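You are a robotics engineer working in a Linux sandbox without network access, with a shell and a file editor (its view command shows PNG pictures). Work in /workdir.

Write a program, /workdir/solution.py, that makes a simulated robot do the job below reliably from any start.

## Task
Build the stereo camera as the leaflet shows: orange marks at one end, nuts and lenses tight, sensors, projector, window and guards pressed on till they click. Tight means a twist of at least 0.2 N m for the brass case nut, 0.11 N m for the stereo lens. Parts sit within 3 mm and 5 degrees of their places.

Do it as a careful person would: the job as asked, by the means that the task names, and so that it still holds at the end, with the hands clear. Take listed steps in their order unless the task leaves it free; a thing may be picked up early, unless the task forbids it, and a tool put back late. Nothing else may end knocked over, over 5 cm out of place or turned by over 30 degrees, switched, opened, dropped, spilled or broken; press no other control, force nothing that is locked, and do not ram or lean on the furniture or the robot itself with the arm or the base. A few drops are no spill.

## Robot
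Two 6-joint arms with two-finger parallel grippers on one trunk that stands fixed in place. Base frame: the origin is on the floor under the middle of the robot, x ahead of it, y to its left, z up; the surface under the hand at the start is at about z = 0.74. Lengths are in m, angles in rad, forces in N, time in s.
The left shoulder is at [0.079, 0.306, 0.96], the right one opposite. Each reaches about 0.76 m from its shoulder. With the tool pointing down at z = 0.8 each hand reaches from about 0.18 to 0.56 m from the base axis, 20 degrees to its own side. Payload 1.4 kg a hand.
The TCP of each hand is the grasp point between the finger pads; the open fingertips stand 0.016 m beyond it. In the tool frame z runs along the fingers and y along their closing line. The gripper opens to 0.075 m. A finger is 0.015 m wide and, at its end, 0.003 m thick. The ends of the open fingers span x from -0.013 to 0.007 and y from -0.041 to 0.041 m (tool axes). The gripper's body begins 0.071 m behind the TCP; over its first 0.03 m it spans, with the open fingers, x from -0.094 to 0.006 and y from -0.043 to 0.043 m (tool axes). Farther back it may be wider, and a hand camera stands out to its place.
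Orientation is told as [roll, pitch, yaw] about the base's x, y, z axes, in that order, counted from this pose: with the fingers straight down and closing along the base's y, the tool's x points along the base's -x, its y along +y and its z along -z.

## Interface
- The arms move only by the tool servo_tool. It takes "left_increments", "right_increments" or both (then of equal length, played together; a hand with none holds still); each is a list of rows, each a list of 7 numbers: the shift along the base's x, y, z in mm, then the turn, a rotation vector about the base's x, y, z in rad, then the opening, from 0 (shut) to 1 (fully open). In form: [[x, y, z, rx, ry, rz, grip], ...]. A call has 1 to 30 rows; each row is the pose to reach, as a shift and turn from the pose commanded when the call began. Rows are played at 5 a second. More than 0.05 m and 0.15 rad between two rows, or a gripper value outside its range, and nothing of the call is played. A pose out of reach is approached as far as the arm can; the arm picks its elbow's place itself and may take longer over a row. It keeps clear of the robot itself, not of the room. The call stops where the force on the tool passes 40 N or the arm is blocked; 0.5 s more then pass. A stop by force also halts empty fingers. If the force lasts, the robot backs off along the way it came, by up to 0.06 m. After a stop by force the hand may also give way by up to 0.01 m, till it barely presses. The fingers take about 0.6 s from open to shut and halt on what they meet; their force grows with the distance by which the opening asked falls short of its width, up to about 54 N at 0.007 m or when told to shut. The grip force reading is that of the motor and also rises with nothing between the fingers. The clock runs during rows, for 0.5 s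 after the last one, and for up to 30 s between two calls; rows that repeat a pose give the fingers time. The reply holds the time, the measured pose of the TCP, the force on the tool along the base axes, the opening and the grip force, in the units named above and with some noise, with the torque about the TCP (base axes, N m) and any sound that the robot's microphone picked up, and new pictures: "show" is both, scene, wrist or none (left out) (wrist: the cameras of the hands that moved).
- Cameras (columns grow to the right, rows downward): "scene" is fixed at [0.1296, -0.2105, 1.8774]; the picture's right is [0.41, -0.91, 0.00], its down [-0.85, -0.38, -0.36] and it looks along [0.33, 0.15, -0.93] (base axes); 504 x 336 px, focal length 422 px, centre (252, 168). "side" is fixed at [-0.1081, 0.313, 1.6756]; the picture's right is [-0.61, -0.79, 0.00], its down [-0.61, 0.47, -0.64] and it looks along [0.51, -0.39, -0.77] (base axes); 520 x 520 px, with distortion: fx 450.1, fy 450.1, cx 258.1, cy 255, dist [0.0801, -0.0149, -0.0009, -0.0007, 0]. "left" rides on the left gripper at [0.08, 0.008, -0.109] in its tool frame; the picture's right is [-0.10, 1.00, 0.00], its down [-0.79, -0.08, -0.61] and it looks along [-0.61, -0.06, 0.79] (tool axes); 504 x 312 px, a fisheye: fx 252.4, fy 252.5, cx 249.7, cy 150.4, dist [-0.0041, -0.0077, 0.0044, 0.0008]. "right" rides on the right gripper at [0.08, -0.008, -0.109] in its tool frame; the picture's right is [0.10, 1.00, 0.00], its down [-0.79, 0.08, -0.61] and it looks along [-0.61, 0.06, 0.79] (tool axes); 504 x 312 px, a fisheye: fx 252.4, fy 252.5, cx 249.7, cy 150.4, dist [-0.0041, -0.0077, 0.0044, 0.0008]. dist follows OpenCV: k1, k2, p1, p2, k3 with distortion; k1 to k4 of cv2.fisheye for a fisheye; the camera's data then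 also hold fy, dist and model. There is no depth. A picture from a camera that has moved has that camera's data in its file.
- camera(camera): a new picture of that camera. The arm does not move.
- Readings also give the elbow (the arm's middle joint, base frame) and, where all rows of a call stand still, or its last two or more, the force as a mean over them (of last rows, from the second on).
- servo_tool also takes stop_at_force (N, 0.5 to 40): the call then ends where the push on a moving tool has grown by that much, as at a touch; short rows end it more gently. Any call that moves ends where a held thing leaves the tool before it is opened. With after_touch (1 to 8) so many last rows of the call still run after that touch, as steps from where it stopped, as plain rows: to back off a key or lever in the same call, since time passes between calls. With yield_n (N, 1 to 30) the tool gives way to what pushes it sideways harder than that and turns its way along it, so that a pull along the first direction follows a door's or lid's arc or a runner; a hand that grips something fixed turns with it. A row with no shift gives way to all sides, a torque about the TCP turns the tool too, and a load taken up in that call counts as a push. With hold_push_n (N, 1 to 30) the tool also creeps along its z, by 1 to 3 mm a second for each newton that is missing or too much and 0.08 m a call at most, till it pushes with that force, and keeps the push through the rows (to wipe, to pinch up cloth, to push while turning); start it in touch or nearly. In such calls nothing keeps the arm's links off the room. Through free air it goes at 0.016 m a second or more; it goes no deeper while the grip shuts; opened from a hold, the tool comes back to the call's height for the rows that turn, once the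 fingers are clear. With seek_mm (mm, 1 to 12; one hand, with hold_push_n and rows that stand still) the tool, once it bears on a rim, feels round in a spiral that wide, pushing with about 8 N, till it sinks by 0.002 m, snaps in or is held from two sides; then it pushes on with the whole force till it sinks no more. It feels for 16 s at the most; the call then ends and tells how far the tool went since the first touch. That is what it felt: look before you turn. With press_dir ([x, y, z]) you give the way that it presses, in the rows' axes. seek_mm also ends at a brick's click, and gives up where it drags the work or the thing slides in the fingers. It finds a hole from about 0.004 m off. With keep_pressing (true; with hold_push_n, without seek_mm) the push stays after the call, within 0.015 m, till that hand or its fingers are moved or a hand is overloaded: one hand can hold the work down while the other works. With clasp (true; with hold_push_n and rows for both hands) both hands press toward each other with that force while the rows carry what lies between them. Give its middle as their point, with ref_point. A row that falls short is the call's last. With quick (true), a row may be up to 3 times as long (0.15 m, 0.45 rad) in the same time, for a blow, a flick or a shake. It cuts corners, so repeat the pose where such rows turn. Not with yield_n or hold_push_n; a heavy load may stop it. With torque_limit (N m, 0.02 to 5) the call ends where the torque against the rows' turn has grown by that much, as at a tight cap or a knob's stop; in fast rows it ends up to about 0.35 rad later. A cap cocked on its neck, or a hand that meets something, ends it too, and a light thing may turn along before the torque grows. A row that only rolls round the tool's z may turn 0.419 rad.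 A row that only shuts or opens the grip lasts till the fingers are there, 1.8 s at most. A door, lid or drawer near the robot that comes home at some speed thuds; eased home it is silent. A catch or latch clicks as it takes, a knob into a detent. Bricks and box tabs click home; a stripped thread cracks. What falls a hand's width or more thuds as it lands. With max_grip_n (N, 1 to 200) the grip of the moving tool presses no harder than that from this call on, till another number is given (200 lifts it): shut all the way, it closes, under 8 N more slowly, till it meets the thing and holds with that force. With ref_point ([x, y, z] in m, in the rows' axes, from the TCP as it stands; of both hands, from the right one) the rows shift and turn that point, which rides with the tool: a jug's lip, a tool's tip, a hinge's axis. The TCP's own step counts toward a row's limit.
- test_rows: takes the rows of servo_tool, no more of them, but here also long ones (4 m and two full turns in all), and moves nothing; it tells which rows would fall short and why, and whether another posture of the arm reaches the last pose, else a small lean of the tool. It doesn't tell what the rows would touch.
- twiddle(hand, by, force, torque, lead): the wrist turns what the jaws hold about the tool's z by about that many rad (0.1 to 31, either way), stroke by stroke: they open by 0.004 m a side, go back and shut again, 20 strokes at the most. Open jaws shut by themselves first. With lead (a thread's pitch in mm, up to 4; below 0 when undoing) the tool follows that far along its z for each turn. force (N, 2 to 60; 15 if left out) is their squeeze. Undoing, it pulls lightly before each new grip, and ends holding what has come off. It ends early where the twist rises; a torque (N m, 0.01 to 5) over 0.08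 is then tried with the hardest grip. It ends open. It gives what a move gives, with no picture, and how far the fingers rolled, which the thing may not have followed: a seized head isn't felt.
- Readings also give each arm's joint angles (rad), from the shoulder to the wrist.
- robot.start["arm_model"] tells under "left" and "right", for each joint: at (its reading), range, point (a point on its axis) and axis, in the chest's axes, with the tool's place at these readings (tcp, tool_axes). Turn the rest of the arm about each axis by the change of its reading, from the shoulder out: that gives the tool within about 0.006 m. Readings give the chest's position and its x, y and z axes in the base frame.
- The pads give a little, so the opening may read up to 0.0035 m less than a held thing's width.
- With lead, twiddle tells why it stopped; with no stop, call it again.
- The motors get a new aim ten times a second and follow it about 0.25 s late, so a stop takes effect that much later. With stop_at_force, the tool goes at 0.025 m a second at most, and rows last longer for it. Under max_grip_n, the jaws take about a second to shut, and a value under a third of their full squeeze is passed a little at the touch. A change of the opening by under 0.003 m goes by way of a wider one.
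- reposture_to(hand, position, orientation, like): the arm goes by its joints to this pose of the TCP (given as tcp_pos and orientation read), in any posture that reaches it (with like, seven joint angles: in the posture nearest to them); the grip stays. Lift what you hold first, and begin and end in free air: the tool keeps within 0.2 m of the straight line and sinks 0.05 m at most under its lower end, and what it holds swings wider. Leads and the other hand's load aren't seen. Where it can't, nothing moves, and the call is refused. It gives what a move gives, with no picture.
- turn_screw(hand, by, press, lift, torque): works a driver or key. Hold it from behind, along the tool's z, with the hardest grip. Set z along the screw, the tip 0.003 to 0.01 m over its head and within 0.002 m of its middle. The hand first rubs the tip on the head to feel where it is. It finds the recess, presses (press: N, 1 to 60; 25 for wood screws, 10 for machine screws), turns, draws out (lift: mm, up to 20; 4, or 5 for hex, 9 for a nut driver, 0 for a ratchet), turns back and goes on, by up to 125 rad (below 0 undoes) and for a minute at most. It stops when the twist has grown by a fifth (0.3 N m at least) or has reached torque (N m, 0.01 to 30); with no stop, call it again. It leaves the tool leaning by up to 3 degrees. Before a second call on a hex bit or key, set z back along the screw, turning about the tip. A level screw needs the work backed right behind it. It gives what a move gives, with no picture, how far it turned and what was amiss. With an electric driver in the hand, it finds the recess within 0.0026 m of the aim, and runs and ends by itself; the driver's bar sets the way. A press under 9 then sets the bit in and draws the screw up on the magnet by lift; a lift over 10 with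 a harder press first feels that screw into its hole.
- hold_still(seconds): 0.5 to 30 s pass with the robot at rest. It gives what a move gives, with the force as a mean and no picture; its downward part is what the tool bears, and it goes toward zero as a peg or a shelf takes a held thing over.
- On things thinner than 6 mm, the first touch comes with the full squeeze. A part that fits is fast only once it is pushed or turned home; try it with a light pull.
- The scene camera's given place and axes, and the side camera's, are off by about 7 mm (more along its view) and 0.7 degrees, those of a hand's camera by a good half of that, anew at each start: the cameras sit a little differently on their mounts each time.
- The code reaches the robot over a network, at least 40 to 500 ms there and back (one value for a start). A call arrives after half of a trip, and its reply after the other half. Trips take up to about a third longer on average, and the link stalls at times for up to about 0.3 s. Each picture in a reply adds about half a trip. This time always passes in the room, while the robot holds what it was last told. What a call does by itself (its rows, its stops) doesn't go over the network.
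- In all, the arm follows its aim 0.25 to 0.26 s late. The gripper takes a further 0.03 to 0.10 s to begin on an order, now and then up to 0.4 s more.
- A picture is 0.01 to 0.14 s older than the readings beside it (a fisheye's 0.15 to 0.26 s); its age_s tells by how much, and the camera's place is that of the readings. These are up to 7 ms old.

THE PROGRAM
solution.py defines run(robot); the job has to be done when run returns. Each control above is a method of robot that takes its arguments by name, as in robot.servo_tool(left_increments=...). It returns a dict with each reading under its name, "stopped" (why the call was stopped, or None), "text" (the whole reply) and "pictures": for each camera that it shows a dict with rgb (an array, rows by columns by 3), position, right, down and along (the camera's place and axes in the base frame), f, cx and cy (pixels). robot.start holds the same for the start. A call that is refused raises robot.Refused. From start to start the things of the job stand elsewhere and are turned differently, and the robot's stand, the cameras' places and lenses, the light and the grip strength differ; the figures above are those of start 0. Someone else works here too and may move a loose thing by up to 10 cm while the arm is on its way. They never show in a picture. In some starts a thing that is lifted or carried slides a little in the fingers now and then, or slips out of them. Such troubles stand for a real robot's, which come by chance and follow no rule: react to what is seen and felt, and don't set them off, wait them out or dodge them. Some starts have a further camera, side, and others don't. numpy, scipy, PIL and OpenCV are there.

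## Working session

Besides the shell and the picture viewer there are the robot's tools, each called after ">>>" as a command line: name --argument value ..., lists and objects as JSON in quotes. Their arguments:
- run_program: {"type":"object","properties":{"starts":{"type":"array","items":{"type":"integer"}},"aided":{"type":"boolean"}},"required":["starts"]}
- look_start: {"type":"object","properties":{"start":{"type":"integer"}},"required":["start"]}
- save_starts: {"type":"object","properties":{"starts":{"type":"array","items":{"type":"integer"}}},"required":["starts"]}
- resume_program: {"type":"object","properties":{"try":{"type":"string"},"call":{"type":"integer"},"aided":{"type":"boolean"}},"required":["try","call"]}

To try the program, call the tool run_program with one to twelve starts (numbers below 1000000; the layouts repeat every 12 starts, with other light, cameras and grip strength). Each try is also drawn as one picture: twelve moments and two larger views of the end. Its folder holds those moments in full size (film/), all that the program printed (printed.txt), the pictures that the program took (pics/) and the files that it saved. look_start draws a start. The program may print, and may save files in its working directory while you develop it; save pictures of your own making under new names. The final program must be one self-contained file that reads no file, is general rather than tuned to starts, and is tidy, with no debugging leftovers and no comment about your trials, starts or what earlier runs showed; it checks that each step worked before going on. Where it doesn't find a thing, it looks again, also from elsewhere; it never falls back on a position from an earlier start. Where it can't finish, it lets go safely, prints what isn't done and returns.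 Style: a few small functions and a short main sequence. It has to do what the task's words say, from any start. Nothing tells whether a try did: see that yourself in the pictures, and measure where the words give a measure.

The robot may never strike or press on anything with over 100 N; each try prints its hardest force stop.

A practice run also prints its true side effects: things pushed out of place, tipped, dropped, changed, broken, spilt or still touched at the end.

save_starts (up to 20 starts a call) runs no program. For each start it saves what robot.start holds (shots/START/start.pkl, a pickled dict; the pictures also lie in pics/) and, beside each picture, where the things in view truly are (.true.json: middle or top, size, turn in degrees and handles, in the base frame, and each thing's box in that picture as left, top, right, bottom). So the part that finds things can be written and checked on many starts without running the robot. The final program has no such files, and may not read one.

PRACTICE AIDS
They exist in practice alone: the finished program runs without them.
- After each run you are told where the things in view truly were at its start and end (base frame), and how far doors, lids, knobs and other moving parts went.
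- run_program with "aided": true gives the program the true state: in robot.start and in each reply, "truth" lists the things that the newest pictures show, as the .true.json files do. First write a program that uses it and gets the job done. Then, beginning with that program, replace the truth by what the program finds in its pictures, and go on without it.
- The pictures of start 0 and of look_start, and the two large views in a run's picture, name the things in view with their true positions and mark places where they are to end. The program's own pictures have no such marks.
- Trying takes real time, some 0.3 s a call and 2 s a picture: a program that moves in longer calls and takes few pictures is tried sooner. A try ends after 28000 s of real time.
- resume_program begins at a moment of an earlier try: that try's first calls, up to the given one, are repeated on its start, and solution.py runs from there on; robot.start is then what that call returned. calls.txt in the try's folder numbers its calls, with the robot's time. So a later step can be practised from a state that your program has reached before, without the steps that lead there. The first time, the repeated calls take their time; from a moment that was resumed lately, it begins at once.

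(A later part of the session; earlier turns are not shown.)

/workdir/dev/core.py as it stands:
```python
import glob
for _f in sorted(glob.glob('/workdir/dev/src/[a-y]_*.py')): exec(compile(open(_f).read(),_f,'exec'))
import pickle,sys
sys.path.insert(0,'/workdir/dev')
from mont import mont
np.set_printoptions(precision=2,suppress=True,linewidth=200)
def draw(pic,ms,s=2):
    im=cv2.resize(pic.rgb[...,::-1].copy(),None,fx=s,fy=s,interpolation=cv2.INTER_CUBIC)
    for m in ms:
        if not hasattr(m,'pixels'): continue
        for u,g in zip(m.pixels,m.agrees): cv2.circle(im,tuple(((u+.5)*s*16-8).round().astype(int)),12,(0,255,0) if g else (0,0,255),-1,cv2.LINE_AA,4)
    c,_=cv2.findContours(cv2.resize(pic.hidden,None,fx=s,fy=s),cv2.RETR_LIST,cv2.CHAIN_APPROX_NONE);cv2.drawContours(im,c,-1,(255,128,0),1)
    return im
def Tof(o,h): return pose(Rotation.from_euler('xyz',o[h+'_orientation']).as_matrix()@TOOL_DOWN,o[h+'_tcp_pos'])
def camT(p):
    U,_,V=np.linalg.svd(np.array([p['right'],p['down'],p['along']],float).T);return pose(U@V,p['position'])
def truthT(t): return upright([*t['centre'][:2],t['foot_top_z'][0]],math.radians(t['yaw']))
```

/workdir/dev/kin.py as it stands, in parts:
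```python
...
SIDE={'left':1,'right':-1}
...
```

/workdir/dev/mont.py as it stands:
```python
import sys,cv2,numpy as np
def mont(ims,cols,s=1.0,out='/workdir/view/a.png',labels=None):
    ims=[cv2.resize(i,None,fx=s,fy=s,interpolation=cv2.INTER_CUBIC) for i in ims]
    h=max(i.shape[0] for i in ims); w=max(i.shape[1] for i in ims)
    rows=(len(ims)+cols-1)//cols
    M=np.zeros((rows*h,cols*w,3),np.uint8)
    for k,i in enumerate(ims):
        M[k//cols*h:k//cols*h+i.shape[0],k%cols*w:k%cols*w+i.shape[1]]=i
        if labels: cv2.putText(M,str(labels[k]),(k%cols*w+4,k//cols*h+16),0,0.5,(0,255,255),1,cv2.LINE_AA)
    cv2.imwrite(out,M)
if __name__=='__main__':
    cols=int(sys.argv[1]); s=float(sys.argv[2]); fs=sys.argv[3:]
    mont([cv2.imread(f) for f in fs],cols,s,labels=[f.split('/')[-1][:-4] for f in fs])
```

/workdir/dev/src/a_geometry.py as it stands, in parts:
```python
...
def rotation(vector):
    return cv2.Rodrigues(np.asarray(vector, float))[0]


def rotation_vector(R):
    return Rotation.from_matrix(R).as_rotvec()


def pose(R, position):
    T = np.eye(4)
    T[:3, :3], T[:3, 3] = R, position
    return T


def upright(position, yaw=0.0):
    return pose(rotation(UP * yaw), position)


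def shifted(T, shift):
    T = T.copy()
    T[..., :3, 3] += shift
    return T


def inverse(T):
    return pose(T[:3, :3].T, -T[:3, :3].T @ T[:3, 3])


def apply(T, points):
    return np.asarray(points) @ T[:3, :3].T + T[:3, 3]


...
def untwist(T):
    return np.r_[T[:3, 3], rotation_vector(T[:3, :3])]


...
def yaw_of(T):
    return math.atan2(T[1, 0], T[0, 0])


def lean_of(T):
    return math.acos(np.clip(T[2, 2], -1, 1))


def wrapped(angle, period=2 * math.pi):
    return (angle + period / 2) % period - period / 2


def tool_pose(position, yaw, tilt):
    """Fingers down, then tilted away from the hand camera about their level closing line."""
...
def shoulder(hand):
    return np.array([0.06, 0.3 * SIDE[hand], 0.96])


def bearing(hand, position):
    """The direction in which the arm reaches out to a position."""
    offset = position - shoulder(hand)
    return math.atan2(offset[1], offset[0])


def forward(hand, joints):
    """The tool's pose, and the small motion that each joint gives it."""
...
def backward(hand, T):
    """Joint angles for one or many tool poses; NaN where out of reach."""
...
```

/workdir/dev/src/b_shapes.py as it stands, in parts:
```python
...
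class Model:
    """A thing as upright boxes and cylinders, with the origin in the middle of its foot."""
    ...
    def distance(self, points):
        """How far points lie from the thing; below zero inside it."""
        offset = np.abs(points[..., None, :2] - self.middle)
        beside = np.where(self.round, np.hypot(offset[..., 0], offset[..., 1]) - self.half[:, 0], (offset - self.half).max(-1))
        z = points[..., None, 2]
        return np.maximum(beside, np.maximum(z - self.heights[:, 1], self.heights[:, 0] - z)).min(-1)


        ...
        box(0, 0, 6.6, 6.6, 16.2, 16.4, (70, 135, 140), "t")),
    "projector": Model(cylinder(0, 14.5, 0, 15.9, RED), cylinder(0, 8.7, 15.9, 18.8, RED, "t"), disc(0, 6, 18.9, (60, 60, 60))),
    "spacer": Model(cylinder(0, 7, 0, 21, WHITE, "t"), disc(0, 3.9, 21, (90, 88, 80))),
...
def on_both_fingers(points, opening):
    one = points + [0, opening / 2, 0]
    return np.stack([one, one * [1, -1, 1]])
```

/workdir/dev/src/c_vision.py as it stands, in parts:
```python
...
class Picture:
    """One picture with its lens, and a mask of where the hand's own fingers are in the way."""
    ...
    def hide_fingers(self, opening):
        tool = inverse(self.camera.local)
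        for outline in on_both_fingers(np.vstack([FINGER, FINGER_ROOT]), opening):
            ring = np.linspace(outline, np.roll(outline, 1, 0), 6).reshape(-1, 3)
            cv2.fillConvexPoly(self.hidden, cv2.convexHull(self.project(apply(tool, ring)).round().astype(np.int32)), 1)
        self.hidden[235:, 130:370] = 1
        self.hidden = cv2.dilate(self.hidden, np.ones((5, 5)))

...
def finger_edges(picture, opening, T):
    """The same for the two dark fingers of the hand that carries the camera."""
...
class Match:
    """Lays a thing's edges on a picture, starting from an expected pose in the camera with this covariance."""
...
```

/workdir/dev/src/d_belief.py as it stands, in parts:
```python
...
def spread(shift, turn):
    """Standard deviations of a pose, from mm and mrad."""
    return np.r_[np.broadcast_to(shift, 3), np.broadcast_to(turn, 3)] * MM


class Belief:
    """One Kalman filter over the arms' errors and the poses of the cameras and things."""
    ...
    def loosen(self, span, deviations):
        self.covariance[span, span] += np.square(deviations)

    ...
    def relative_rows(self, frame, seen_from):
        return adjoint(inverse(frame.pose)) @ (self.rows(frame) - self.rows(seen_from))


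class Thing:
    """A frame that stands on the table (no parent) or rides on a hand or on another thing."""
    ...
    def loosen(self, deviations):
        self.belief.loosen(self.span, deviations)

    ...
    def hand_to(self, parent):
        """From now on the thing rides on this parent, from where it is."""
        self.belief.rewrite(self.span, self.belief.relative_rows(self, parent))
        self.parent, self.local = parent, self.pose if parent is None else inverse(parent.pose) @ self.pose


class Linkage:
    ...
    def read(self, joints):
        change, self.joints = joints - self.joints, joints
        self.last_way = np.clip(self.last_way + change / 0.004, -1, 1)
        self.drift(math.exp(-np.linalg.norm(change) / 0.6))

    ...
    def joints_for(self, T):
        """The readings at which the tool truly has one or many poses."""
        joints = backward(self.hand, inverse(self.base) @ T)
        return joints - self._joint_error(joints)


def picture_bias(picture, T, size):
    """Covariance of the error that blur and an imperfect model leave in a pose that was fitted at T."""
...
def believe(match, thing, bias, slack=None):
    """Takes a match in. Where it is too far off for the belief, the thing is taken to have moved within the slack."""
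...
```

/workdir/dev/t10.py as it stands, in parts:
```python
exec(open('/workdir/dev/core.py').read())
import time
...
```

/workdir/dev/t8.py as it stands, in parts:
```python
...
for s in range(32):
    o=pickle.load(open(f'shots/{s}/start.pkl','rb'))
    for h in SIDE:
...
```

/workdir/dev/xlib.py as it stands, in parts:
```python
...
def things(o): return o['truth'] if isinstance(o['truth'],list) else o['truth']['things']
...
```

View /workdir/view/a.png

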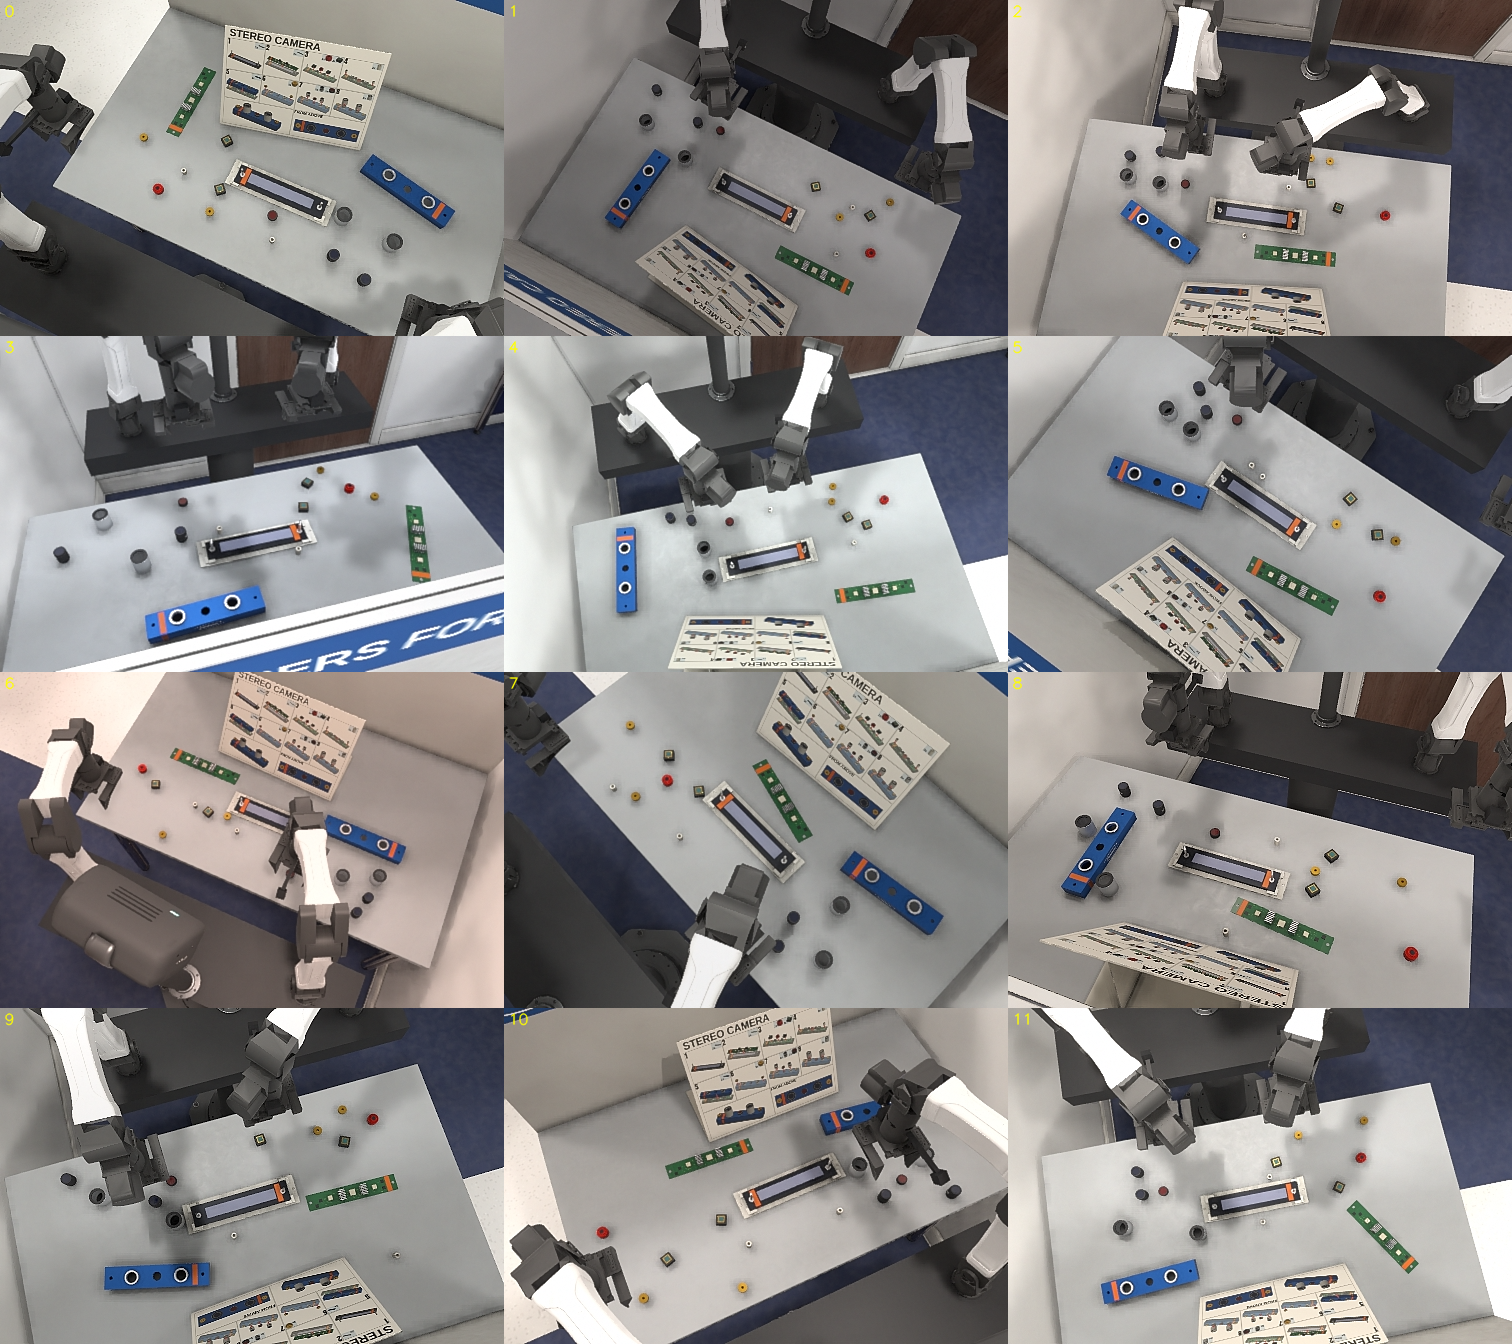

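```bash
cd /workdir/dev/src; cat > e_arm.py <<'E'


# ---------------------------------------------------------------- moving an arm

def read_pose(reply, hand):
    R = Rotation.from_euler("xyz", reply[hand + "_orientation"]).as_matrix()
    return pose(R @ TOOL_DOWN, reply[hand + "_tcp_pos"])


def read_joints(reply, hand):
    fine = backward(hand, read_pose(reply, hand))
    coarse = np.delete(reply[hand + "_joint angles"], 2)
    return fine if np.abs(fine - coarse).max() < 0.01 else coarse


def camera_pose(data):
    U, _, V = np.linalg.svd(np.array([data["right"], data["down"], data["along"]], float).T)
    return pose(U @ V, data["position"])


def difference(A, B):
    """The shift and turn, in the base's axes, that lead from pose A to pose B."""
    return np.r_[B[:3, 3] - A[:3, 3], rotation_vector(B[:3, :3] @ A[:3, :3].T)]


def stepped(T, step):
    return pose(rotation(step[3:]) @ T[:3, :3], T[:3, 3] + step[:3])


def straight(A, B, shift=0.03, turn=0.12):
    """Poses from just after A to B, no farther apart than the given shift and turn."""
    step = difference(A, B)
    count = math.ceil(max(np.linalg.norm(step[:3]) / shift, np.linalg.norm(step[3:]) / turn, 1))
    return [stepped(A, step * k / count) for k in range(1, count + 1)]


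def stance_of(hand, T):
    """A tool pose as x, y, z, yaw and tilt."""
    reach = bearing(hand, T[:3, 3])
    yaw = reach + wrapped(math.atan2(-T[0, 1], T[1, 1]) - reach)
    return np.r_[T[:3, 3], yaw, math.atan2(T[0, 2] * math.cos(yaw) + T[1, 2] * math.sin(yaw), -T[2, 2])]


def pose_of(stance):
    return tool_pose(stance[..., :3], stance[..., 3], stance[..., 4])


class Arm(Linkage):
    """An arm with its hand camera. Poses are true ones unless they are called commands."""

    def __init__(self, robot, belief, hand):
        super().__init__(belief, hand, read_joints(robot.start, hand))
        self.robot, self.opening, self.held = robot, FULL_OPENING, None
        self.take(robot.start)
        self.command = self.reading
        mount = inverse(self.reading) @ camera_pose(robot.start["pictures"][hand])
        self.camera = Thing(belief, "camera", self, mount, spread([2.5, 2.5, 5], 5))
        self.fingers = Thing(belief, "fingers", self, np.eye(4), spread(0, 0))

    def take(self, reply):
        hand, self.reply = self.hand, reply
        self.reading, self.width = read_pose(reply, hand), reply[hand + "_gripper_width"]
        self.read(read_joints(reply, hand))

    def command_for(self, T):
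        joints = self.joints_for(T)
        if np.isnan(joints).any():
            return stepped(T, difference(self.pose, self.reading))
        return forward(self.hand, joints)[0]

    def play(self, commands, look=False, **options):
        """Plays commands, and goes no further after a stop. Returns the last reply."""
        rows = [self.command]
        for command in commands:
            rows += straight(rows[-1], command, 0.045, 0.14)
        for first in range(1, len(rows), 30):
            steps = [difference(self.command, row) * [1000, 1000, 1000, 1, 1, 1] for row in rows[first:first + 30]]
            last = first + 30 >= len(rows)
            reply = self.robot.servo_tool(
                **{self.hand + "_increments": [[*step.tolist(), self.opening / FULL_OPENING] for step in steps]},
                show="wrist" if look and last else "none", **options)
            self.take(reply)
            self.cut_short = bool(reply["stopped"]) or "out of reach" in reply["text"]
            self.command = self.reading if self.cut_short else rows[first:first + 30][-1]
            if self.cut_short:
                break
        return reply

    def follow(self, poses, rest=0, **options):
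        commands = [self.command_for(T) for T in poses]
        return self.play(commands + commands[-1:] * rest, **options)

    def glide(self, T, speed=0.1, rest=0, **options):
        goal = self.command_for(T)
        return self.play(straight(self.command, goal, speed / 5) + [goal] * rest, **options)

    def nudge(self, T, speed=0.05, rest=1, **options):
        """A short move that also makes up for how far the soft joints now lag behind their command."""
        goal = stepped(self.command, difference(self.pose, T))
        return self.play(straight(self.command, goal, speed / 5) + [goal] * rest, **options)

    def set_opening(self, opening, rest=1, **options):
        self.opening = float(np.clip(opening, 0, FULL_OPENING))
        return self.play([self.command] * rest, **options)

    def picture(self):
        shots = self.reply.get("pictures") or {}
        data = shots[self.hand] if self.hand in shots else self.robot.camera(camera=self.hand)["pictures"][self.hand]
        picture = Picture(data, self.camera)
        picture.hide_fingers(self.width)
        return picture

    def calibrate_camera(self, picture):
        """Finds how the camera sits on its mount from where the open fingers show."""
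        rows = self.belief.relative_rows(self.fingers, self.camera)
        match = Match(picture, lambda T: finger_edges(picture, self.width, T), inverse(self.camera.local),
                      2 * rows @ self.belief.covariance @ rows.T)
        if match.score > 0.6:
            believe(match, self.fingers, np.diag(spread(0.1, 1) ** 2))
        return match.score > 0.6
E
cat > f_plan.py <<'E'


# ---------------------------------------------------------------- choosing grips

PAD = np.array([-2.5, 0, 10]) * MM
TILTS = np.radians([8, 15, 22, 29, 36, 43])
ANY_WAY, FOUR_WAYS = np.radians(np.arange(0, 360, 10)), np.radians([0, 90, 180, 270])
LENGTHWISE, CROSSWISE = np.radians([90, 270]), np.radians([0, 180])


class Grip:
    """Where a thing is held: at x along it, by this width, with the fingertips so high over its foot (all in mm)."""

    def __init__(self, x, width, tips, yaws, penalty=0.0):
        self.x, self.width, self.tips, self.yaws, self.penalty = x * MM, width * MM, tips * MM, yaws, penalty

    def tool(self, yaw, tilt):
        """Tool poses in the thing's frame."""
        T = tool_pose([self.x, 0, self.tips], yaw, tilt)
        rise = (FINGER[4, 0] - PAD[0]) * np.sin(tilt) + (FINGER[4, 2] - PAD[2]) * np.cos(tilt)
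        return shifted(T, np.multiply.outer(rise, UP) - T[..., :3, :3] @ PAD)


GRIPS = {
    "board": [Grip(e * SINK_X, width, 5, yaws) for e in ENDS for width, yaws in ((15.6, LENGTHWISE), (28, CROSSWISE))],
    "shell": [Grip(x, 56, 9, CROSSWISE, abs(x) / 200) for x in (-30, 0, 30)],
    "sensor": [Grip(0, 28, 3.5, FOUR_WAYS)],
    "projector": [Grip(0, 29, 4.5, ANY_WAY)],
    "spacer": [Grip(0, 14, 6, ANY_WAY)],
    "nut": [Grip(0, 24, 3.5, ANY_WAY)],
    "window": [Grip(0, 28, 7, ANY_WAY)],
    "lens": [Grip(0, 29.6, 15, ANY_WAY)],
    "guard": [Grip(0, 42, 22, ANY_WAY)],
}
ONE_WAY_ROUND = ("board", "shell")
TRUNK = Model(box(0, 0, 135, 420, 90, 260, BLACK), box(0, 0, 110, 110, -700, 700, BLACK))


def hand_points(opening):
    """Points over the surface of the fingers, the gripper's body and the camera, in the tool frame."""
    depths = np.array([16, 10, 4, -4, -14, -28, -45, -60]) * MM
    thickness = np.interp(-depths, np.array([-16, -5.4, 10.7, 32.8, 58]) * MM, np.array([2.6, 4.7, 7.5, 16.5, 29]) * MM)
    finger = [[x, y, z] for z, thick in zip(depths, thickness) for x in np.linspace(z - 20 * MM, 6.7 * MM, 4)
              for y in (0, thick)]
    body = list(itertools.product([-0.094, -0.044, 0.01], [-0.045, 0, 0.045], [-0.071, -0.11, -0.15]))
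    camera = list(itertools.product([0.05, 0.08, 0.104], [-0.028, 0, 0.028], [-0.085, -0.11, -0.135]))
    return np.vstack([*on_both_fingers(np.array(finger), opening), body, camera])


def clearance(points, T, things):
    """For one or many poses, how near the points that ride on them come to the things and to the robot's trunk."""
    world = points @ np.swapaxes(T[..., :3, :3], -1, -2) + T[..., None, :3, 3]
    room = np.full(world.shape[:-1], 0.05)
    for model, place in [(TRUNK, upright(UP * TABLE_Z))] + [(thing.model, thing.pose) for thing in things]:
        local = (world - place[:3, 3]) @ place[:3, :3]
        near = (np.abs(local[..., :2]) < model.extent + 0.02).all(-1) & (local[..., 2] < model.height + 0.02)
        room[near] = np.minimum(room[near], model.distance(local[near]))
    return room.min(-1)


def ease(arm, T, bend=0.5):
    """How well the arm reaches poses: 1 or more at ease, below 0 not at all."""
    joints = arm.joints_for(T)
    spare = np.minimum(joints - JOINT_LOW, JOINT_HIGH - joints).min(-1)
    return np.nan_to_num(np.minimum((spare - 0.03) / 0.15, (joints[..., 2] - bend) / 0.5), nan=-1)


def merit(arm, T, opening, lift, things):
    """How good poses are to pick or place at, and to come down to from this far above."""
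    value = np.minimum(np.minimum(ease(arm, T), 2 * ease(arm, shifted(T, UP * lift), 0.4)), 1)
    good = value > 0
    if good.any():
        room = clearance(hand_points(opening), T[good], things)
        value[good] = np.minimum(value[good], np.minimum(room / (3 * MM), 0.8 + room / 0.075))
    joints = np.nan_to_num(arm.joints_for(T))
    return value - 0.1 * (joints[..., 4] - math.pi / 2) ** 2 - 0.03 * joints[..., 5] ** 2


class Carry:
    """One way to take a thing somewhere: the arm, the grip, and the tool's pose on the thing at both ends."""

    def __init__(self, merit, arm, grip, taking, leaving, target):
        self.merit, self.arm, self.grip, self.taking, self.leaving, self.target = merit, arm, grip, taking, leaving, target


def best_carry(arms, kind, source, target, things, lifts=(0.05, 0.05)):
    carries = []
    for arm, grip in itertools.product(arms, GRIPS[kind]):
        tools = grip.tool(*np.meshgrid(grip.yaws, TILTS, indexing="ij"))
        taking = merit(arm, source @ tools, grip.width + 10 * MM, lifts[0], things)
        leaving = merit(arm, target @ tools, grip.width + 3 * MM, lifts[1], things)
        value = np.minimum(taking[:, None], leaving) + 0.2 * (taking[:, None] + leaving) - 0.4 * (TILTS - 0.35) ** 2
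        if kind in ONE_WAY_ROUND:
            value[~np.eye(len(grip.yaws), dtype=bool)] = -9
        i, j, k = np.unravel_index(value.argmax(), value.shape)
        carries.append(Carry(value.max() / 1.4 - grip.penalty, arm, grip, tools[i, k], tools[j, k], target))
    return max(carries, key=lambda carry: carry.merit)
E
cd /workdir; cat > dev/t11.py <<'E'
exec(open('/workdir/dev/core.py').read())
import json,glob,time
def layout(s):
    D={}
    for f in glob.glob(f'shots/{s}/pics/*.true.json')+glob.glob(f'shots/{s+12}/pics/*.true.json'):
        d=json.load(open(f));d=d if isinstance(d,list) else d['things']
        for t in d: D[(t['name'],round(t['centre'][0],2),round(t['centre'][1],2))]=t
    return list(D.values())
PL={0:(.475,-.12),8:(.475,-.12),9:(.475,-.12),1:(.525,.08),2:(.425,-.12),3:(.475,-.02),4:(.525,.03),5:(.525,.03),11:(.525,.03),6:(.525,-.02),7:(.575,.03),10:(.475,-.07)}
SEQ=[('board',0,17.3),('sensor',-62,19.3),('sensor',62,19.3),('projector',0,19.3),('spacer',-116,19.3),('spacer',116,19.3),('shell',0,14.3),('nut',-116,45),('nut',116,45),('lens',-62,46),('lens',62,46),('window',0,40),('guard',-62,45),('guard',62,45)]
if __name__=='__main__':
  for s in range(12):
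    class R: start=pickle.load(open(f'shots/{s}/start.pkl','rb'))
    B=Belief();arms=[Arm(R,B,h) for h in SIDE];things=[Thing(B,t['name'].split()[-1],None,truthT(t),spread(0,0)) for t in layout(s) if t['name'].split()[-1] in GRIPS]
    plate=Thing(B,'plate',None,upright([*PL[s],TABLE_Z],-np.pi/2),spread(0,0));things.append(plate);out='';t0=time.time()
    for kind,x,z in SEQ:
        tg=plate.pose@upright([x*MM,0,z*MM]);c=[(best_carry(arms,kind,t.pose,tg,[u for u in things if u is not t]),t) for t in things if t.kind==kind and t.parent is None]
        if not c: out+=f' {kind[:3]}:??';continue
        c,t=max(c,key=lambda a:a[0].merit);st=stance_of(c.arm.hand,tg@c.leaving)
        out+=f' {kind[:3]}:{c.arm.hand[0]}{c.merit:.1f}/{np.degrees(st[4]):.0f}/{np.degrees(st[3]):.0f}'
        t.put(plate,upright([x*MM,0,z*MM]),spread(0,0))
    print(s,out,round(time.time()-t0,1))
E
python dev/t11.py
```

```text
0  boa:l0.8/36/-90 sen:r0.8/15/0 sen:r-0.0/36/0 pro:l0.8/36/-70 spa:l0.9/22/-40 spa:r0.9/22/10 she:r-1.7/15/90 nut:l0.9/22/-40 nut:l-1.6/22/-50 len:r0.9/22/30 len:r0.9/22/20 win:r0.8/22/20 gua:r0.9/22/30 gua:r0.9/22/20 0.7
1  boa:l0.9/29/0 sen:l0.9/22/-0 sen:l0.9/22/0 pro:l0.9/15/-70 spa:l0.9/22/-10 spa:l0.9/29/-40 she:r0.7/43/90 nut:l0.9/22/-10 nut:l0.9/29/-40 len:l0.9/36/-20 len:r0.9/29/30 win:l0.8/22/-30 gua:r0.8/43/40 gua:r0.9/29/30 0.5
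2  boa:r0.9/29/-0 sen:r0.9/22/0 sen:r0.9/15/-0 pro:l0.9/29/-70 spa:l0.9/22/-40 spa:r0.9/22/10 she:r0.9/15/90 nut:l0.9/22/-40 nut:r0.9/22/10 len:r0.9/22/30 len:r0.9/22/20 win:r0.8/22/30 gua:r0.9/22/30 gua:r0.9/22/20 0.7
3  boa:r-1.7/15/90 sen:l0.9/15/0 sen:r0.9/22/0 pro:l0.9/22/-70 spa:l0.9/22/-30 spa:l0.9/36/-50 she:r-1.7/15/90 nut:l0.9/22/-40 nut:r0.9/29/20 len:r0.9/22/40 len:r0.9/22/30 win:l0.8/22/-40 gua:r0.9/22/40 gua:r0.9/22/30 0.6
4  boa:l-1.7/22/-90 sen:l0.9/22/-0 sen:l0.8/29/0 pro:l0.9/22/-70 spa:l0.9/22/-20 spa:l0.9/36/-40 she:l-1.6/29/-90 nut:l0.9/22/-20 nut:l0.8/36/-40 len:l0.9/29/-20 len:r0.9/22/30 win:l0.8/22/-30 gua:r0.9/36/40 gua:r0.9/22/30 0.5
5  boa:l-1.7/22/-90 sen:l0.9/22/-0 sen:l0.8/29/0 pro:l0.9/22/-70 spa:l0.9/22/-20 spa:r0.9/22/20 she:r-1.7/36/90 nut:l0.9/22/-20 nut:l0.8/36/-40 len:r0.9/36/40 len:r0.9/22/30 win:l0.8/22/-30 gua:r0.9/36/40 gua:r0.9/22/30 0.5
6  boa:l0.9/22/-0 sen:l0.9/22/-0 sen:r0.7/43/0 pro:l0.9/29/-70 spa:l0.9/22/-20 spa:r0.9/22/20 she:r0.5/22/90 nut:l0.9/22/-20 nut:r0.8/29/20 len:r0.9/29/40 len:r0.9/22/30 win:r0.8/22/30 gua:r0.9/29/40 gua:r0.9/22/30 0.5
7  boa:l-1.6/29/-0 sen:l0.9/29/-0 sen:l0.7/43/0 pro:l0.8/36/-70 spa:l0.9/22/-20 spa:r0.9/29/20 she:l-1.8/43/-90 nut:l0.9/22/-20 nut:l0.8/43/-40 len:l0.9/43/-20 len:r0.9/29/30 win:l0.8/29/-30 gua:r0.7/43/40 gua:r0.9/36/30 0.3
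8  boa:r-1.6/8/-90 sen:r0.9/15/0 sen:r0.9/29/0 pro:l0.8/36/-70 spa:l0.9/22/-40 spa:r0.8/43/10 she:r0.9/15/90 nut:l0.9/22/-40 nut:l-1.6/22/-50 len:r0.9/22/30 len:r0.9/22/20 win:r0.8/22/20 gua:r0.9/22/30 gua:r0.9/29/20 0.6
9  boa:l0.8/36/0 sen:r0.9/15/0 sen:r0.8/36/0 pro:l0.8/36/-70 spa:r0.9/22/40 spa:r-1.6/22/10 she:r-1.7/15/90 nut:l0.9/22/-40 nut:r0.9/29/10 len:r0.9/22/30 len:r0.9/22/20 win:r0.8/22/20 gua:r0.9/22/30 gua:r0.9/22/20 0.6
10  boa:l-1.7/22/-90 sen:l0.9/15/0 sen:l0.8/43/-90 pro:l0.9/29/-70 spa:r0.9/22/40 spa:r0.9/22/20 she:r-0.3/8/90 nut:l0.9/22/-40 nut:r0.9/22/20 len:r0.9/22/40 len:r0.9/22/20 win:r0.8/22/30 gua:r0.9/22/40 gua:r0.9/22/20 0.6
11  boa:r-1.6/36/90 sen:l0.9/22/-0 sen:l0.8/29/0 pro:l0.9/22/-70 spa:l0.9/22/-20 spa:l0.9/36/-40 she:r-1.7/36/90 nut:l0.9/22/-20 nut:l0.8/36/-40 len:r0.9/36/40 len:r0.9/22/30 win:r0.8/29/40 gua:r0.9/36/40 gua:r0.9/22/30 0.5
```

```bash
cd /workdir/dev/src; cat > g_cell.py <<'E'


# ---------------------------------------------------------------- the two arms at the table

NUDGED, SLID = spread([3, 3, 0], [0, 0, 30]), spread(3, 60)


def outline_points(model):
    """Points round a thing's top and bottom rims, in its own frame."""
    return np.vstack([np.c_[rim[::4], np.full(len(rim[::4]), z)]
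                      for (rim, _), heights in zip(model.rims, model.heights) for z in heights])


def paced(stances, speed):
    """Tool poses along a line of stances, a row apart, gently started and stopped."""
    stances = np.array(stances)
    steps = np.diff(stances, axis=0)
    rows = np.maximum(np.linalg.norm(steps[:, :3], axis=1) * 5 / speed, np.linalg.norm(steps[:, 3:], axis=1) / 0.1)
    marks = np.r_[0, np.cumsum(rows + 1e-6)]
    pace = np.minimum(1, 0.35 * np.minimum(*(np.arange(1, math.ceil(marks[-1]) + 3)[::way] for way in (1, -1))))
    times = np.cumsum(pace) / pace.sum() * marks[-1]
    return pose_of(np.stack([np.interp(times, marks, column) for column in stances.T], -1))


def raised(arm, stance, level):
    """The stance at this height or its own, drawn in toward the shoulder as far as that takes."""
    stance = np.r_[stance[:2], max(stance[2], level), stance[3:]]
    inward = np.r_[shoulder(arm.hand)[:2] - stance[:2], 0, 0, 0]
    tries = stance + np.outer(np.arange(0, 0.3, 0.01), inward)
    tries = np.vstack([tries[:1] + np.outer(np.arange(0, 0.5, 0.05), np.eye(5)[4]), tries])
    return tries[np.argmax(ease(arm, pose_of(tries), 0.4) > 0)]


class Cell:
    """The arms, the things on the table and what is believed about them."""

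    def __init__(self, robot):
        self.robot, self.belief, self.things = robot, Belief(), []
        self.arms = [Arm(robot, self.belief, hand) for hand in SIDE]

    def add(self, kind, place, deviations):
        thing = Thing(self.belief, kind, None, place, deviations)
        self.things = sorted(self.things + [thing], key=lambda t: -t.model.radius)
        return thing

    def others(self, *left_out):
        return [thing for thing in self.things if thing not in left_out]

    def look(self, arm):
        """Updates the belief from the hand camera. Returns for each thing in view whether it was found."""
        picture, found = arm.picture(), {}
        for thing in self.things:
            if np.linalg.norm(thing.position - arm.camera.position) < 0.25 + thing.model.radius:
                slack = SLID if thing.parent in self.arms else NUDGED if thing.parent is None and thing.kind != "plate" else None
                match = match_thing(picture, thing, self.things, 0 if slack is None else slack)
                if match.in_view >= 20:
                    found[thing] = match.score > 0.55 and match.count >= 18
                    if found[thing]:
                        believe(match, thing, picture_bias(picture, match.T, 2 * thing.model.extent[0]), slack)
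        return found

    def travel(self, arm, goal, speed=0.18, **options):
        """Takes the hand to a pose by the lowest way that is clear."""
        start, end = stance_of(arm.hand, arm.pose), stance_of(arm.hand, goal)
        points = hand_points(arm.opening)
        if arm.held:
            points = np.vstack([points, apply(arm.held.local, outline_points(arm.held.model))])
        obstacles, routes = self.others(arm.held), []
        needed = min(0.015, 0.8 * clearance(points, pose_of(np.array([start, end])), obstacles).min())
        for level in np.arange(0.76, 1.0, 0.015):
            stances = [start, raised(arm, start, level), raised(arm, end, level), end]
            poses = paced(stances, 0.04)
            routes.append((min(clearance(points, poses, obstacles).min() - needed, ease(arm, poses, 0.33).min(), 0), stances))
            if routes[-1][0] == 0:
                break
        poses = paced(max(routes, key=lambda route: route[0])[1], speed)
        return arm.follow([*poses[:-1], goal], **options)

    def park(self, arm):
        side = SIDE[arm.hand]
        self.travel(arm, tool_pose([0.26, 0.42 * side, 0.92], 0.5 * side, 0.1))
E
cd /workdir; cat > dev/dbg.py <<'E'


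# ======== development only
import pickle, time
np.set_printoptions(precision=1, suppress=True, linewidth=200)
class Rec:
    def __init__(s, robot):
        s.r = robot; s.log = [('start', {}, robot.start, {})]; s.start = robot.start; s.Refused = robot.Refused; s.cell = None; s.truth = robot.start.get('truth')
    def __getattr__(s, n):
        f = getattr(s.r, n)
        def g(**k):
            o = f(**k); s.log.append((n, k, o, {}))
            if o.get('pictures') and 'truth' in o: s.truth = o['truth']
            keys = ('clock', 'left', 'right', 'chest')
            extra = [l for l in o.get('text', '').split('\n') if l.strip() and not l.startswith(keys)]
            if o.get('stopped') or extra: print('   #', len(s.log) - 1, o.get('stopped'), ' | '.join(extra)[:300])
            return o
        return g
    def note(s, **k): s.log[-1][3].update(k)
    def save(s): pickle.dump(s.log, open('log.pkl', 'wb'))
def truthT(t): return upright([*t['centre'][:2], t['foot_top_z'][0]], math.radians(t['yaw']))
def truth_of(rec, thing):
    c = [t for t in rec.truth or [] if t['name'].split()[-1] == thing.kind]
    if not c: return None
    t = min(c, key=lambda t: np.linalg.norm(np.array(t['centre']) - thing.position))
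    return t if np.linalg.norm(np.array(t['centre']) - thing.position) < .08 else None
def tr(rec, thing):
    t = truth_of(rec, thing); p = rec.cell.plate_true
    if t is None: return 'T?'
    l = apply(inverse(p), np.array([*t['centre'][:2], t['foot_top_z'][0]])) * 1000
    return f"T[{l[0]:.0f} {l[1]:.0f} {l[2]:.0f} y{t['yaw'] + 90:.0f} t{t['tilt']}]"
def bel(cell, thing):
    l = inverse(cell.plate.pose) @ thing.pose
    return f"B[{l[0,3]*1000:.1f} {l[1,3]*1000:.1f} {l[2,3]*1000:.1f} y{math.degrees(yaw_of(l)):.1f} t{math.degrees(lean_of(l)):.1f}]"
def state(arm):
    o = arm.reply; h = arm.hand; d = difference(arm.reading, arm.command) * 1000
    arm.robot.note(hand=h, command=arm.command.copy(), pose=arm.pose.copy())
    return f"#{len(arm.robot.log)-1} lag{d.round(1)} F{np.array(o[h+'_wrist_force'])} Mz{o[h+'_wrist_torque'][2]:.2f} w{o[h+'_gripper_width']*1000:.1f} g{o[h+'_grasp_force']:.0f}"
_believe = believe; MATCHES = []
def believe(match, thing, bias, slack=None):
    _believe(match, thing, bias, slack)
    if getattr(match, 'surprise', 0) > 20: print('   surprise', thing.kind, round(match.surprise), (untwist(inverse(match.expected) @ match.T) * 1000).round(1))
_match_thing = match_thing
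def match_thing(picture, thing, things, slack=0.0):
    m = _match_thing(picture, thing, things, slack); rec = REC[0]
    if m.in_view >= 12:
        rec.log[-1][3].setdefault('matches', []).append(dict(kind=thing.kind, hand=getattr(picture.camera.parent, 'hand', 'scene'), T=m.T, expected=m.expected, score=m.score, count=m.count, pixels=getattr(m, 'pixels', None), agrees=getattr(m, 'agrees', None), held=thing.parent is picture.camera.parent))
    return m
REC = [None]
def aided_cell(rec):
    cell = rec.cell = Cell(rec)
    for t in rec.start['truth']:
        k = t['name'].split()[-1]
        if k in MODELS:
            T = truthT(t); T[2, 3] = TABLE_Z
            th = cell.add(k, T, spread([2, 2, .05], [.2, .2, 15]) if k != 'plate' else spread([.3, .3, .01], [.01, .01, .3]))
            if k == 'plate': cell.plate, cell.plate_true = th, T
    print([t.kind for t in cell.things])
    return cell
def run(robot):
    rec = REC[0] = Rec(robot)
    try: experiment(rec)
    finally: rec.save()
E
cat > dev/mk.sh <<'E'
#!/bin/bash
cd /workdir; cat dev/src/[a-y]_*.py dev/dbg.py "$@" > solution.py; python -c "import ast;ast.parse(open('solution.py').read())"
E
chmod +x dev/mk.sh
cat > dev/e0.py <<'E'
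def start_up(cell):
    for arm in cell.arms:
        print('cal', arm.calibrate_camera(arm.picture()))
    for arm in sorted(cell.arms, key=lambda a: -SIDE[a.hand] * a.pose[1, 3]): cell.park(arm)
    for arm in cell.arms:
        s = SIDE[arm.hand]; p = cell.plate.position
        for d, yaw, tilt in (([-.12, .1 * s, .17], -.45 * s, .2), ([-.03, .03 * s, .12], -.4 * s, .45)):
            cell.travel(arm, tool_pose(p + d, yaw, tilt), rest=3, look=True); f = cell.look(arm); print(arm.hand, {t.kind: v for t, v in f.items()})
        cell.park(arm)
def pick(cell, thing, c):
    arm = c.arm; rec = cell.robot
    arm.opening = min(FULL_OPENING, c.grip.width + 16 * MM)
    goal = lambda up: shifted(thing.pose @ c.taking, UP * up)
    cell.travel(arm, goal(thing.model.height - c.grip.tips + .03), rest=3, look=True); f = cell.look(arm); print(' hover', f.get(thing), bel(cell, thing), tr(rec, thing))
    arm.glide(goal(thing.model.height - c.grip.tips + .008), rest=3, look=True); f = cell.look(arm); print(' near', f.get(thing), bel(cell, thing), state(arm))
    arm.nudge(goal(.005)); arm.nudge(goal(0), rest=3, look=True); f = cell.look(arm); print(' at', f.get(thing), (difference(arm.pose, goal(0)) * 1000), state(arm))
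    arm.set_opening(0, 3); thing.hand_to(arm); arm.held = thing; thing.loosen(spread([.7, .7, .3], 10))
    print(' shut', state(arm))
    arm.glide(shifted(arm.pose, UP * .045), rest=3, look=True); f = cell.look(arm)
    print(' lifted', f.get(thing), 'in hand', untwist(c.taking @ thing.local) * 1000, bel(cell, thing), tr(rec, thing), state(arm))
def tool_goal(cell, thing, c, seat, up):
    base = inverse(thing.local); spin = 0
    if thing.kind not in ONE_WAY_ROUND:
        spin = math.atan2(-c.leaving[0, 1], c.leaving[1, 1]) - math.atan2(-base[0, 1], base[1, 1])
        if thing.kind == 'sensor': spin = round(spin / (math.pi / 2)) * math.pi / 2
    return seat() @ upright(UP * up, spin) @ base
def align(cell, thing, c, seat, up):
    arm = c.arm; rec = cell.robot; goal = lambda u: tool_goal(cell, thing, c, seat, u)
    cell.travel(arm, goal(up + .012), rest=3, look=True); f = cell.look(arm); print(' over', f.get(thing), bel(cell, thing), tr(rec, thing), state(arm))
    for u in (up + .006, up + .003):
        arm.nudge(goal(u), rest=3, look=True); f = cell.look(arm); print(' align', f.get(thing), bel(cell, thing), tr(rec, thing), state(arm))
    return goal
def push(cell, thing, arm, steps, size=.002, limit=.012):
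    for k in range(steps):
        arm.play([shifted(arm.command, -UP * size)] * 3, look=True); print(' push', bel(cell, thing), end=''); f = cell.look(arm); print('->', f.get(thing), bel(cell, thing), tr(cell.robot, thing), state(arm))
        if arm.cut_short or (arm.reading[2, 3] - arm.command[2, 3]) > limit: break
def release(cell, thing, c, parent):
    arm = c.arm
    arm.play([arm.reading] * 2); print(' relaxed', state(arm))
    arm.set_opening(c.grip.width + 4 * MM, 2); thing.hand_to(parent); arm.held = None; thing.loosen(spread(1, 15))
    arm.glide(shifted(arm.pose, UP * .045), rest=3, look=True); f = cell.look(arm); print(' left', f.get(thing), bel(cell, thing), tr(cell.robot, thing))
def choose(cell, kind, seat):
    cs = [(best_carry(cell.arms, kind, t.pose, seat(), cell.others(t)), t) for t in cell.things if t.kind == kind and t.parent is None]
    c, t = max(cs, key=lambda a: a[0].merit); print('==', kind, c.arm.hand, round(c.merit, 2), c.grip.x, np.degrees(stance_of(c.arm.hand, seat() @ c.leaving)[3:]))
    for arm in cell.arms:
        if arm is not c.arm and abs(arm.pose[1, 3]) < .39: cell.park(arm)
    return c, t
E
cat > dev/e1.py <<'E'
def experiment(rec):
    cell = aided_cell(rec); start_up(cell)
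    seat = lambda: cell.plate.pose @ upright([0, 0, .0173])
    c, board = choose(cell, 'board', seat); pick(cell, board, c)
    goal = align(cell, board, c, seat, .0427); arm = c.arm
    push(cell, board, arm, 6, limit=.006)
    if arm.reading[2, 3] - arm.command[2, 3] < .006:
        arm.nudge(goal(.004)); push(cell, board, arm, 6, limit=.006)
    release(cell, board, c, cell.plate)
    seat = lambda: board.pose @ upright([-.062, 0, .002])
    c, t = choose(cell, 'sensor', seat); pick(cell, t, c); goal = align(cell, t, c, seat, .0053)
    push(cell, t, c.arm, 16, limit=.02); release(cell, t, c, board)
    seat = lambda: board.pose @ upright([0, 0, .002])
    c, t = choose(cell, 'projector', seat); pick(cell, t, c); goal = align(cell, t, c, seat, .016)
    c.arm.nudge(goal(.008)); push(cell, t, c.arm, 16, limit=.02); release(cell, t, c, board)
E
dev/mk.sh dev/e0.py dev/e1.py
```

```text
(no output)
```

>>> run_program --starts '[1]' --aided true

```text
start 1: the program ran to its end; ended at 160 s after 83 calls; force stops 0; side effects: none; picture: runs/009_start1/film.png
truly, at the start (base frame, m): main circuit board middle [0.639, 0.336, 0.749], turned -90.0 degrees; white spacer middle [0.412, 0.359, 0.75], turned -33.0 degrees; white spacer middle [0.566, 0.374, 0.75], turned 35.0 degrees; camera shell middle [0.665, -0.266, 0.759], turned 174.0 degrees; image sensor middle [0.403, 0.229, 0.748], turned -143.0 degrees; image sensor middle [0.409, 0.42, 0.748], turned -122.0 degrees; pattern projector middle [0.515, 0.467, 0.75], turned -67.0 degrees; projector window middle [0.377, -0.128, 0.748], turned -16.0 degrees; brass case nut middle [0.458, 0.337, 0.747], turned -83.0 degrees; stereo lens middle [0.389, -0.204, 0.76], turned 120.0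 degrees; lens guard middle [0.513, -0.18, 0.764], turned 81.0 degrees; brass case nut middle [0.342, 0.459, 0.747], turned -96.0 degrees; stereo lens middle [0.352, -0.378, 0.76], turned 114.0 degrees; lens guard middle [0.465, -0.35, 0.764], turned -87.0 degrees; camera back plate middle [0.525, 0.08, 0.773], turned -90.0 degrees
truly, at the end (base frame, m): main circuit board middle [0.525, 0.079, 0.766], turned -90.0 degrees; white spacer middle [0.412, 0.359, 0.75], turned -33.0 degrees; white spacer middle [0.566, 0.374, 0.75], turned 35.0 degrees; camera shell middle [0.665, -0.266, 0.759], turned 174.0 degrees; image sensor middle [0.525, 0.141, 0.768], turned -92.0 degrees; image sensor middle [0.409, 0.42, 0.748], turned -122.0 degrees; pattern projector middle [0.525, 0.077, 0.774], turned -151.0 degrees; projector window middle [0.377, -0.128, 0.748], turned -16.0 degrees; brass case nut middle [0.458, 0.337, 0.747], turned -83.0 degrees; stereo lens middle [0.389, -0.204, 0.76], turned 120.0 degrees; lens guard middle [0.513, -0.18, 0.764], turned 81.0 degrees; brass case nut middle [0.342, 0.459, 0.747], turned -96.0 degrees; stereo lens middle [0.352, -0.378, 0.76], turned 114.0 degrees; lens guard middle [0.465, -0.35, 0.764], turned -87.0 degrees; camera back plate middle [0.525, 0.079, 0.773], turned -90.0 degrees; leaflet middle [0.822, 0.116, 0.873], turned -98.0 degrees
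5 lag[-1.4 -1.2 -1.5 -7.9 -0.5 -5.5] F[0.8 0.1 0.5] Mz0.03 w27.7 g52
 align True B[-1.1 -0.2 34.2 y-59.9 t0.9] T[-1 0 34 y-60 t1] #66 lag[ -0.8  -2.4   2.1 -13.5  -2.8  -5.8] F[ 2.3 -0.7 -0.5] Mz0.00 w27.7 g52
 push B[1.4 -0.8 25.4 y-60.0 t0.4]-> True B[1.5 -0.9 25.0 y-60.0 t0.4] T[1 -1 24 y-60 t1] #68 lag[ 0.3 -1.7  1.6 -5.3 -0.6 -4. ] F[ 2.7 -1.8  0.1] Mz0.02 w27.7 g52
 push B[1.5 -0.7 24.8 y-60.0 t0.4]-> True B[1.6 -0.7 24.7 y-60.0 t0.5] T[1 -1 24 y-60 t1] #69 lag[ 0.1 -1.9 -0.2 -5.3 -0.6 -4. ] F[ 3.  -1.6  0.1] Mz0.02 w27.7 g52
 push B[1.7 -0.8 24.5 y-60.0 t0.5]-> True B[1.8 -0.7 24.5 y-60.0 t0.5] T[1 -1 24 y-60 t1] #70 lag[ 0.3 -1.6 -2.  -5.3 -0.6 -4. ] F[ 0.6 -0.1  0.9] Mz-0.02 w27.7 g52
 push B[2.0 -0.7 24.4 y-60.0 t0.5]-> True B[2.1 -0.6 24.3 y-60.0 t0.5] T[1 0 24 y-60 t1] #71 lag[ 0.3 -1.3 -3.9 -4.3 -0.2 -4. ] F[ 1.6 -1.4  2.3] Mz-0.02 w27.7 g52
 push B[2.0 -0.6 23.8 y-60.0 t0.4]-> True B[2.2 -0.5 24.0 y-60.0 t0.4] T[1 0 24 y-60 t1] #72 lag[ 0.1 -1.6 -5.6 -3.3  2.3 -3.6] F[ 2.8 -0.9  1.6] Mz-0.04 w27.7 g52
 push B[2.3 -0.4 23.7 y-59.9 t0.4]-> True B[2.3 -0.3 23.9 y-60.0 t0.4] T[2 0 24 y-60 t1] #73 lag[ 0.1 -1.3 -7.5 -2.2  4.9 -4.3] F[ 4.9 -1.5  3.2] Mz-0.04 w27.7 g53
 push B[1.9 0.1 23.4 y-59.9 t0.4]-> True B[2.3 -0.1 23.5 y-59.9 t0.5] T[2 0 24 y-60 t1] #74 lag[-0.7 -2.7 -8.9 -2.2  4.9 -6.3] F[ 0.7 -0.5  4.5] Mz0.02 w27.7 g52
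 push B[2.5 -0.1 23.8 y-60.0 t0.5]-> True B[2.5 -0.1 23.9 y-60.0 t0.5] T[2 0 24 y-60 t1] #75 lag[ -0.3  -1.8 -11.2  -2.5   5.7  -4.6] F[ 1.6 -1.3  4.6] Mz-0.03 w27.7 g52
 push B[2.5 0.0 23.7 y-60.0 t0.5]-> True B[2.6 0.1 23.8 y-60.0 t0.5] T[2 0 24 y-60 t1] #76 lag[ -0.5  -1.8 -13.   -2.5   5.7  -4.6] F[1.7 0.6 4.5] Mz-0.01 w27.7 g52
 push B[2.7 0.2 23.6 y-59.9 t0.6]-> True B[2.8 0.3 23.7 y-60.0 t0.6] T[2 0 24 y-60 t1] #77 lag[ -0.6  -1.7 -14.9  -1.1   7.4  -4.9] F[ 0.2 -0.1  4.9] Mz-0.02 w27.7 g52
 push B[2.9 0.6 23.6 y-59.9 t0.6]-> True B[2.9 0.6 23.7 y-60.0 t0.6] T[2 1 24 y-60 t1] #78 lag[ -0.9  -1.7 -16.8  -0.5   8.7  -5.2] F[3.7 0.3 5.9] Mz0.02 w27.7 g52
 push B[3.1 0.8 23.4 y-60.0 t0.7]-> True B[3.2 0.9 23.6 y-60.0 t0.8] T[2 1 24 y-60 t2] #79 lag[ -1.   -1.4 -18.6   0.5  11.2  -4.9] F[ 1.3 -1.   5.9] Mz0.01 w27.7 g51
 push B[3.2 1.1 23.6 y-60.0 t0.8]-> True B[3.2 1.1 23.7 y-60.0 t0.9] T[2 1 24 y-60 t2] #80 lag[ -1.4  -1.5 -20.6   0.5  11.2  -4.9] F[ 3.8 -1.4  7.6] Mz-0.03 w27.7 g52
 relaxed #81 lag[ 0.5 -0.7 -1.5 -0.8  1.7 -2.6] F[ 3.9 -1.3  0. ] Mz0.02 w27.7 g52
 left True B[3.0 -0.4 24.5 y-59.9 t0.2] T[3 0 23 y-61 t3]
```

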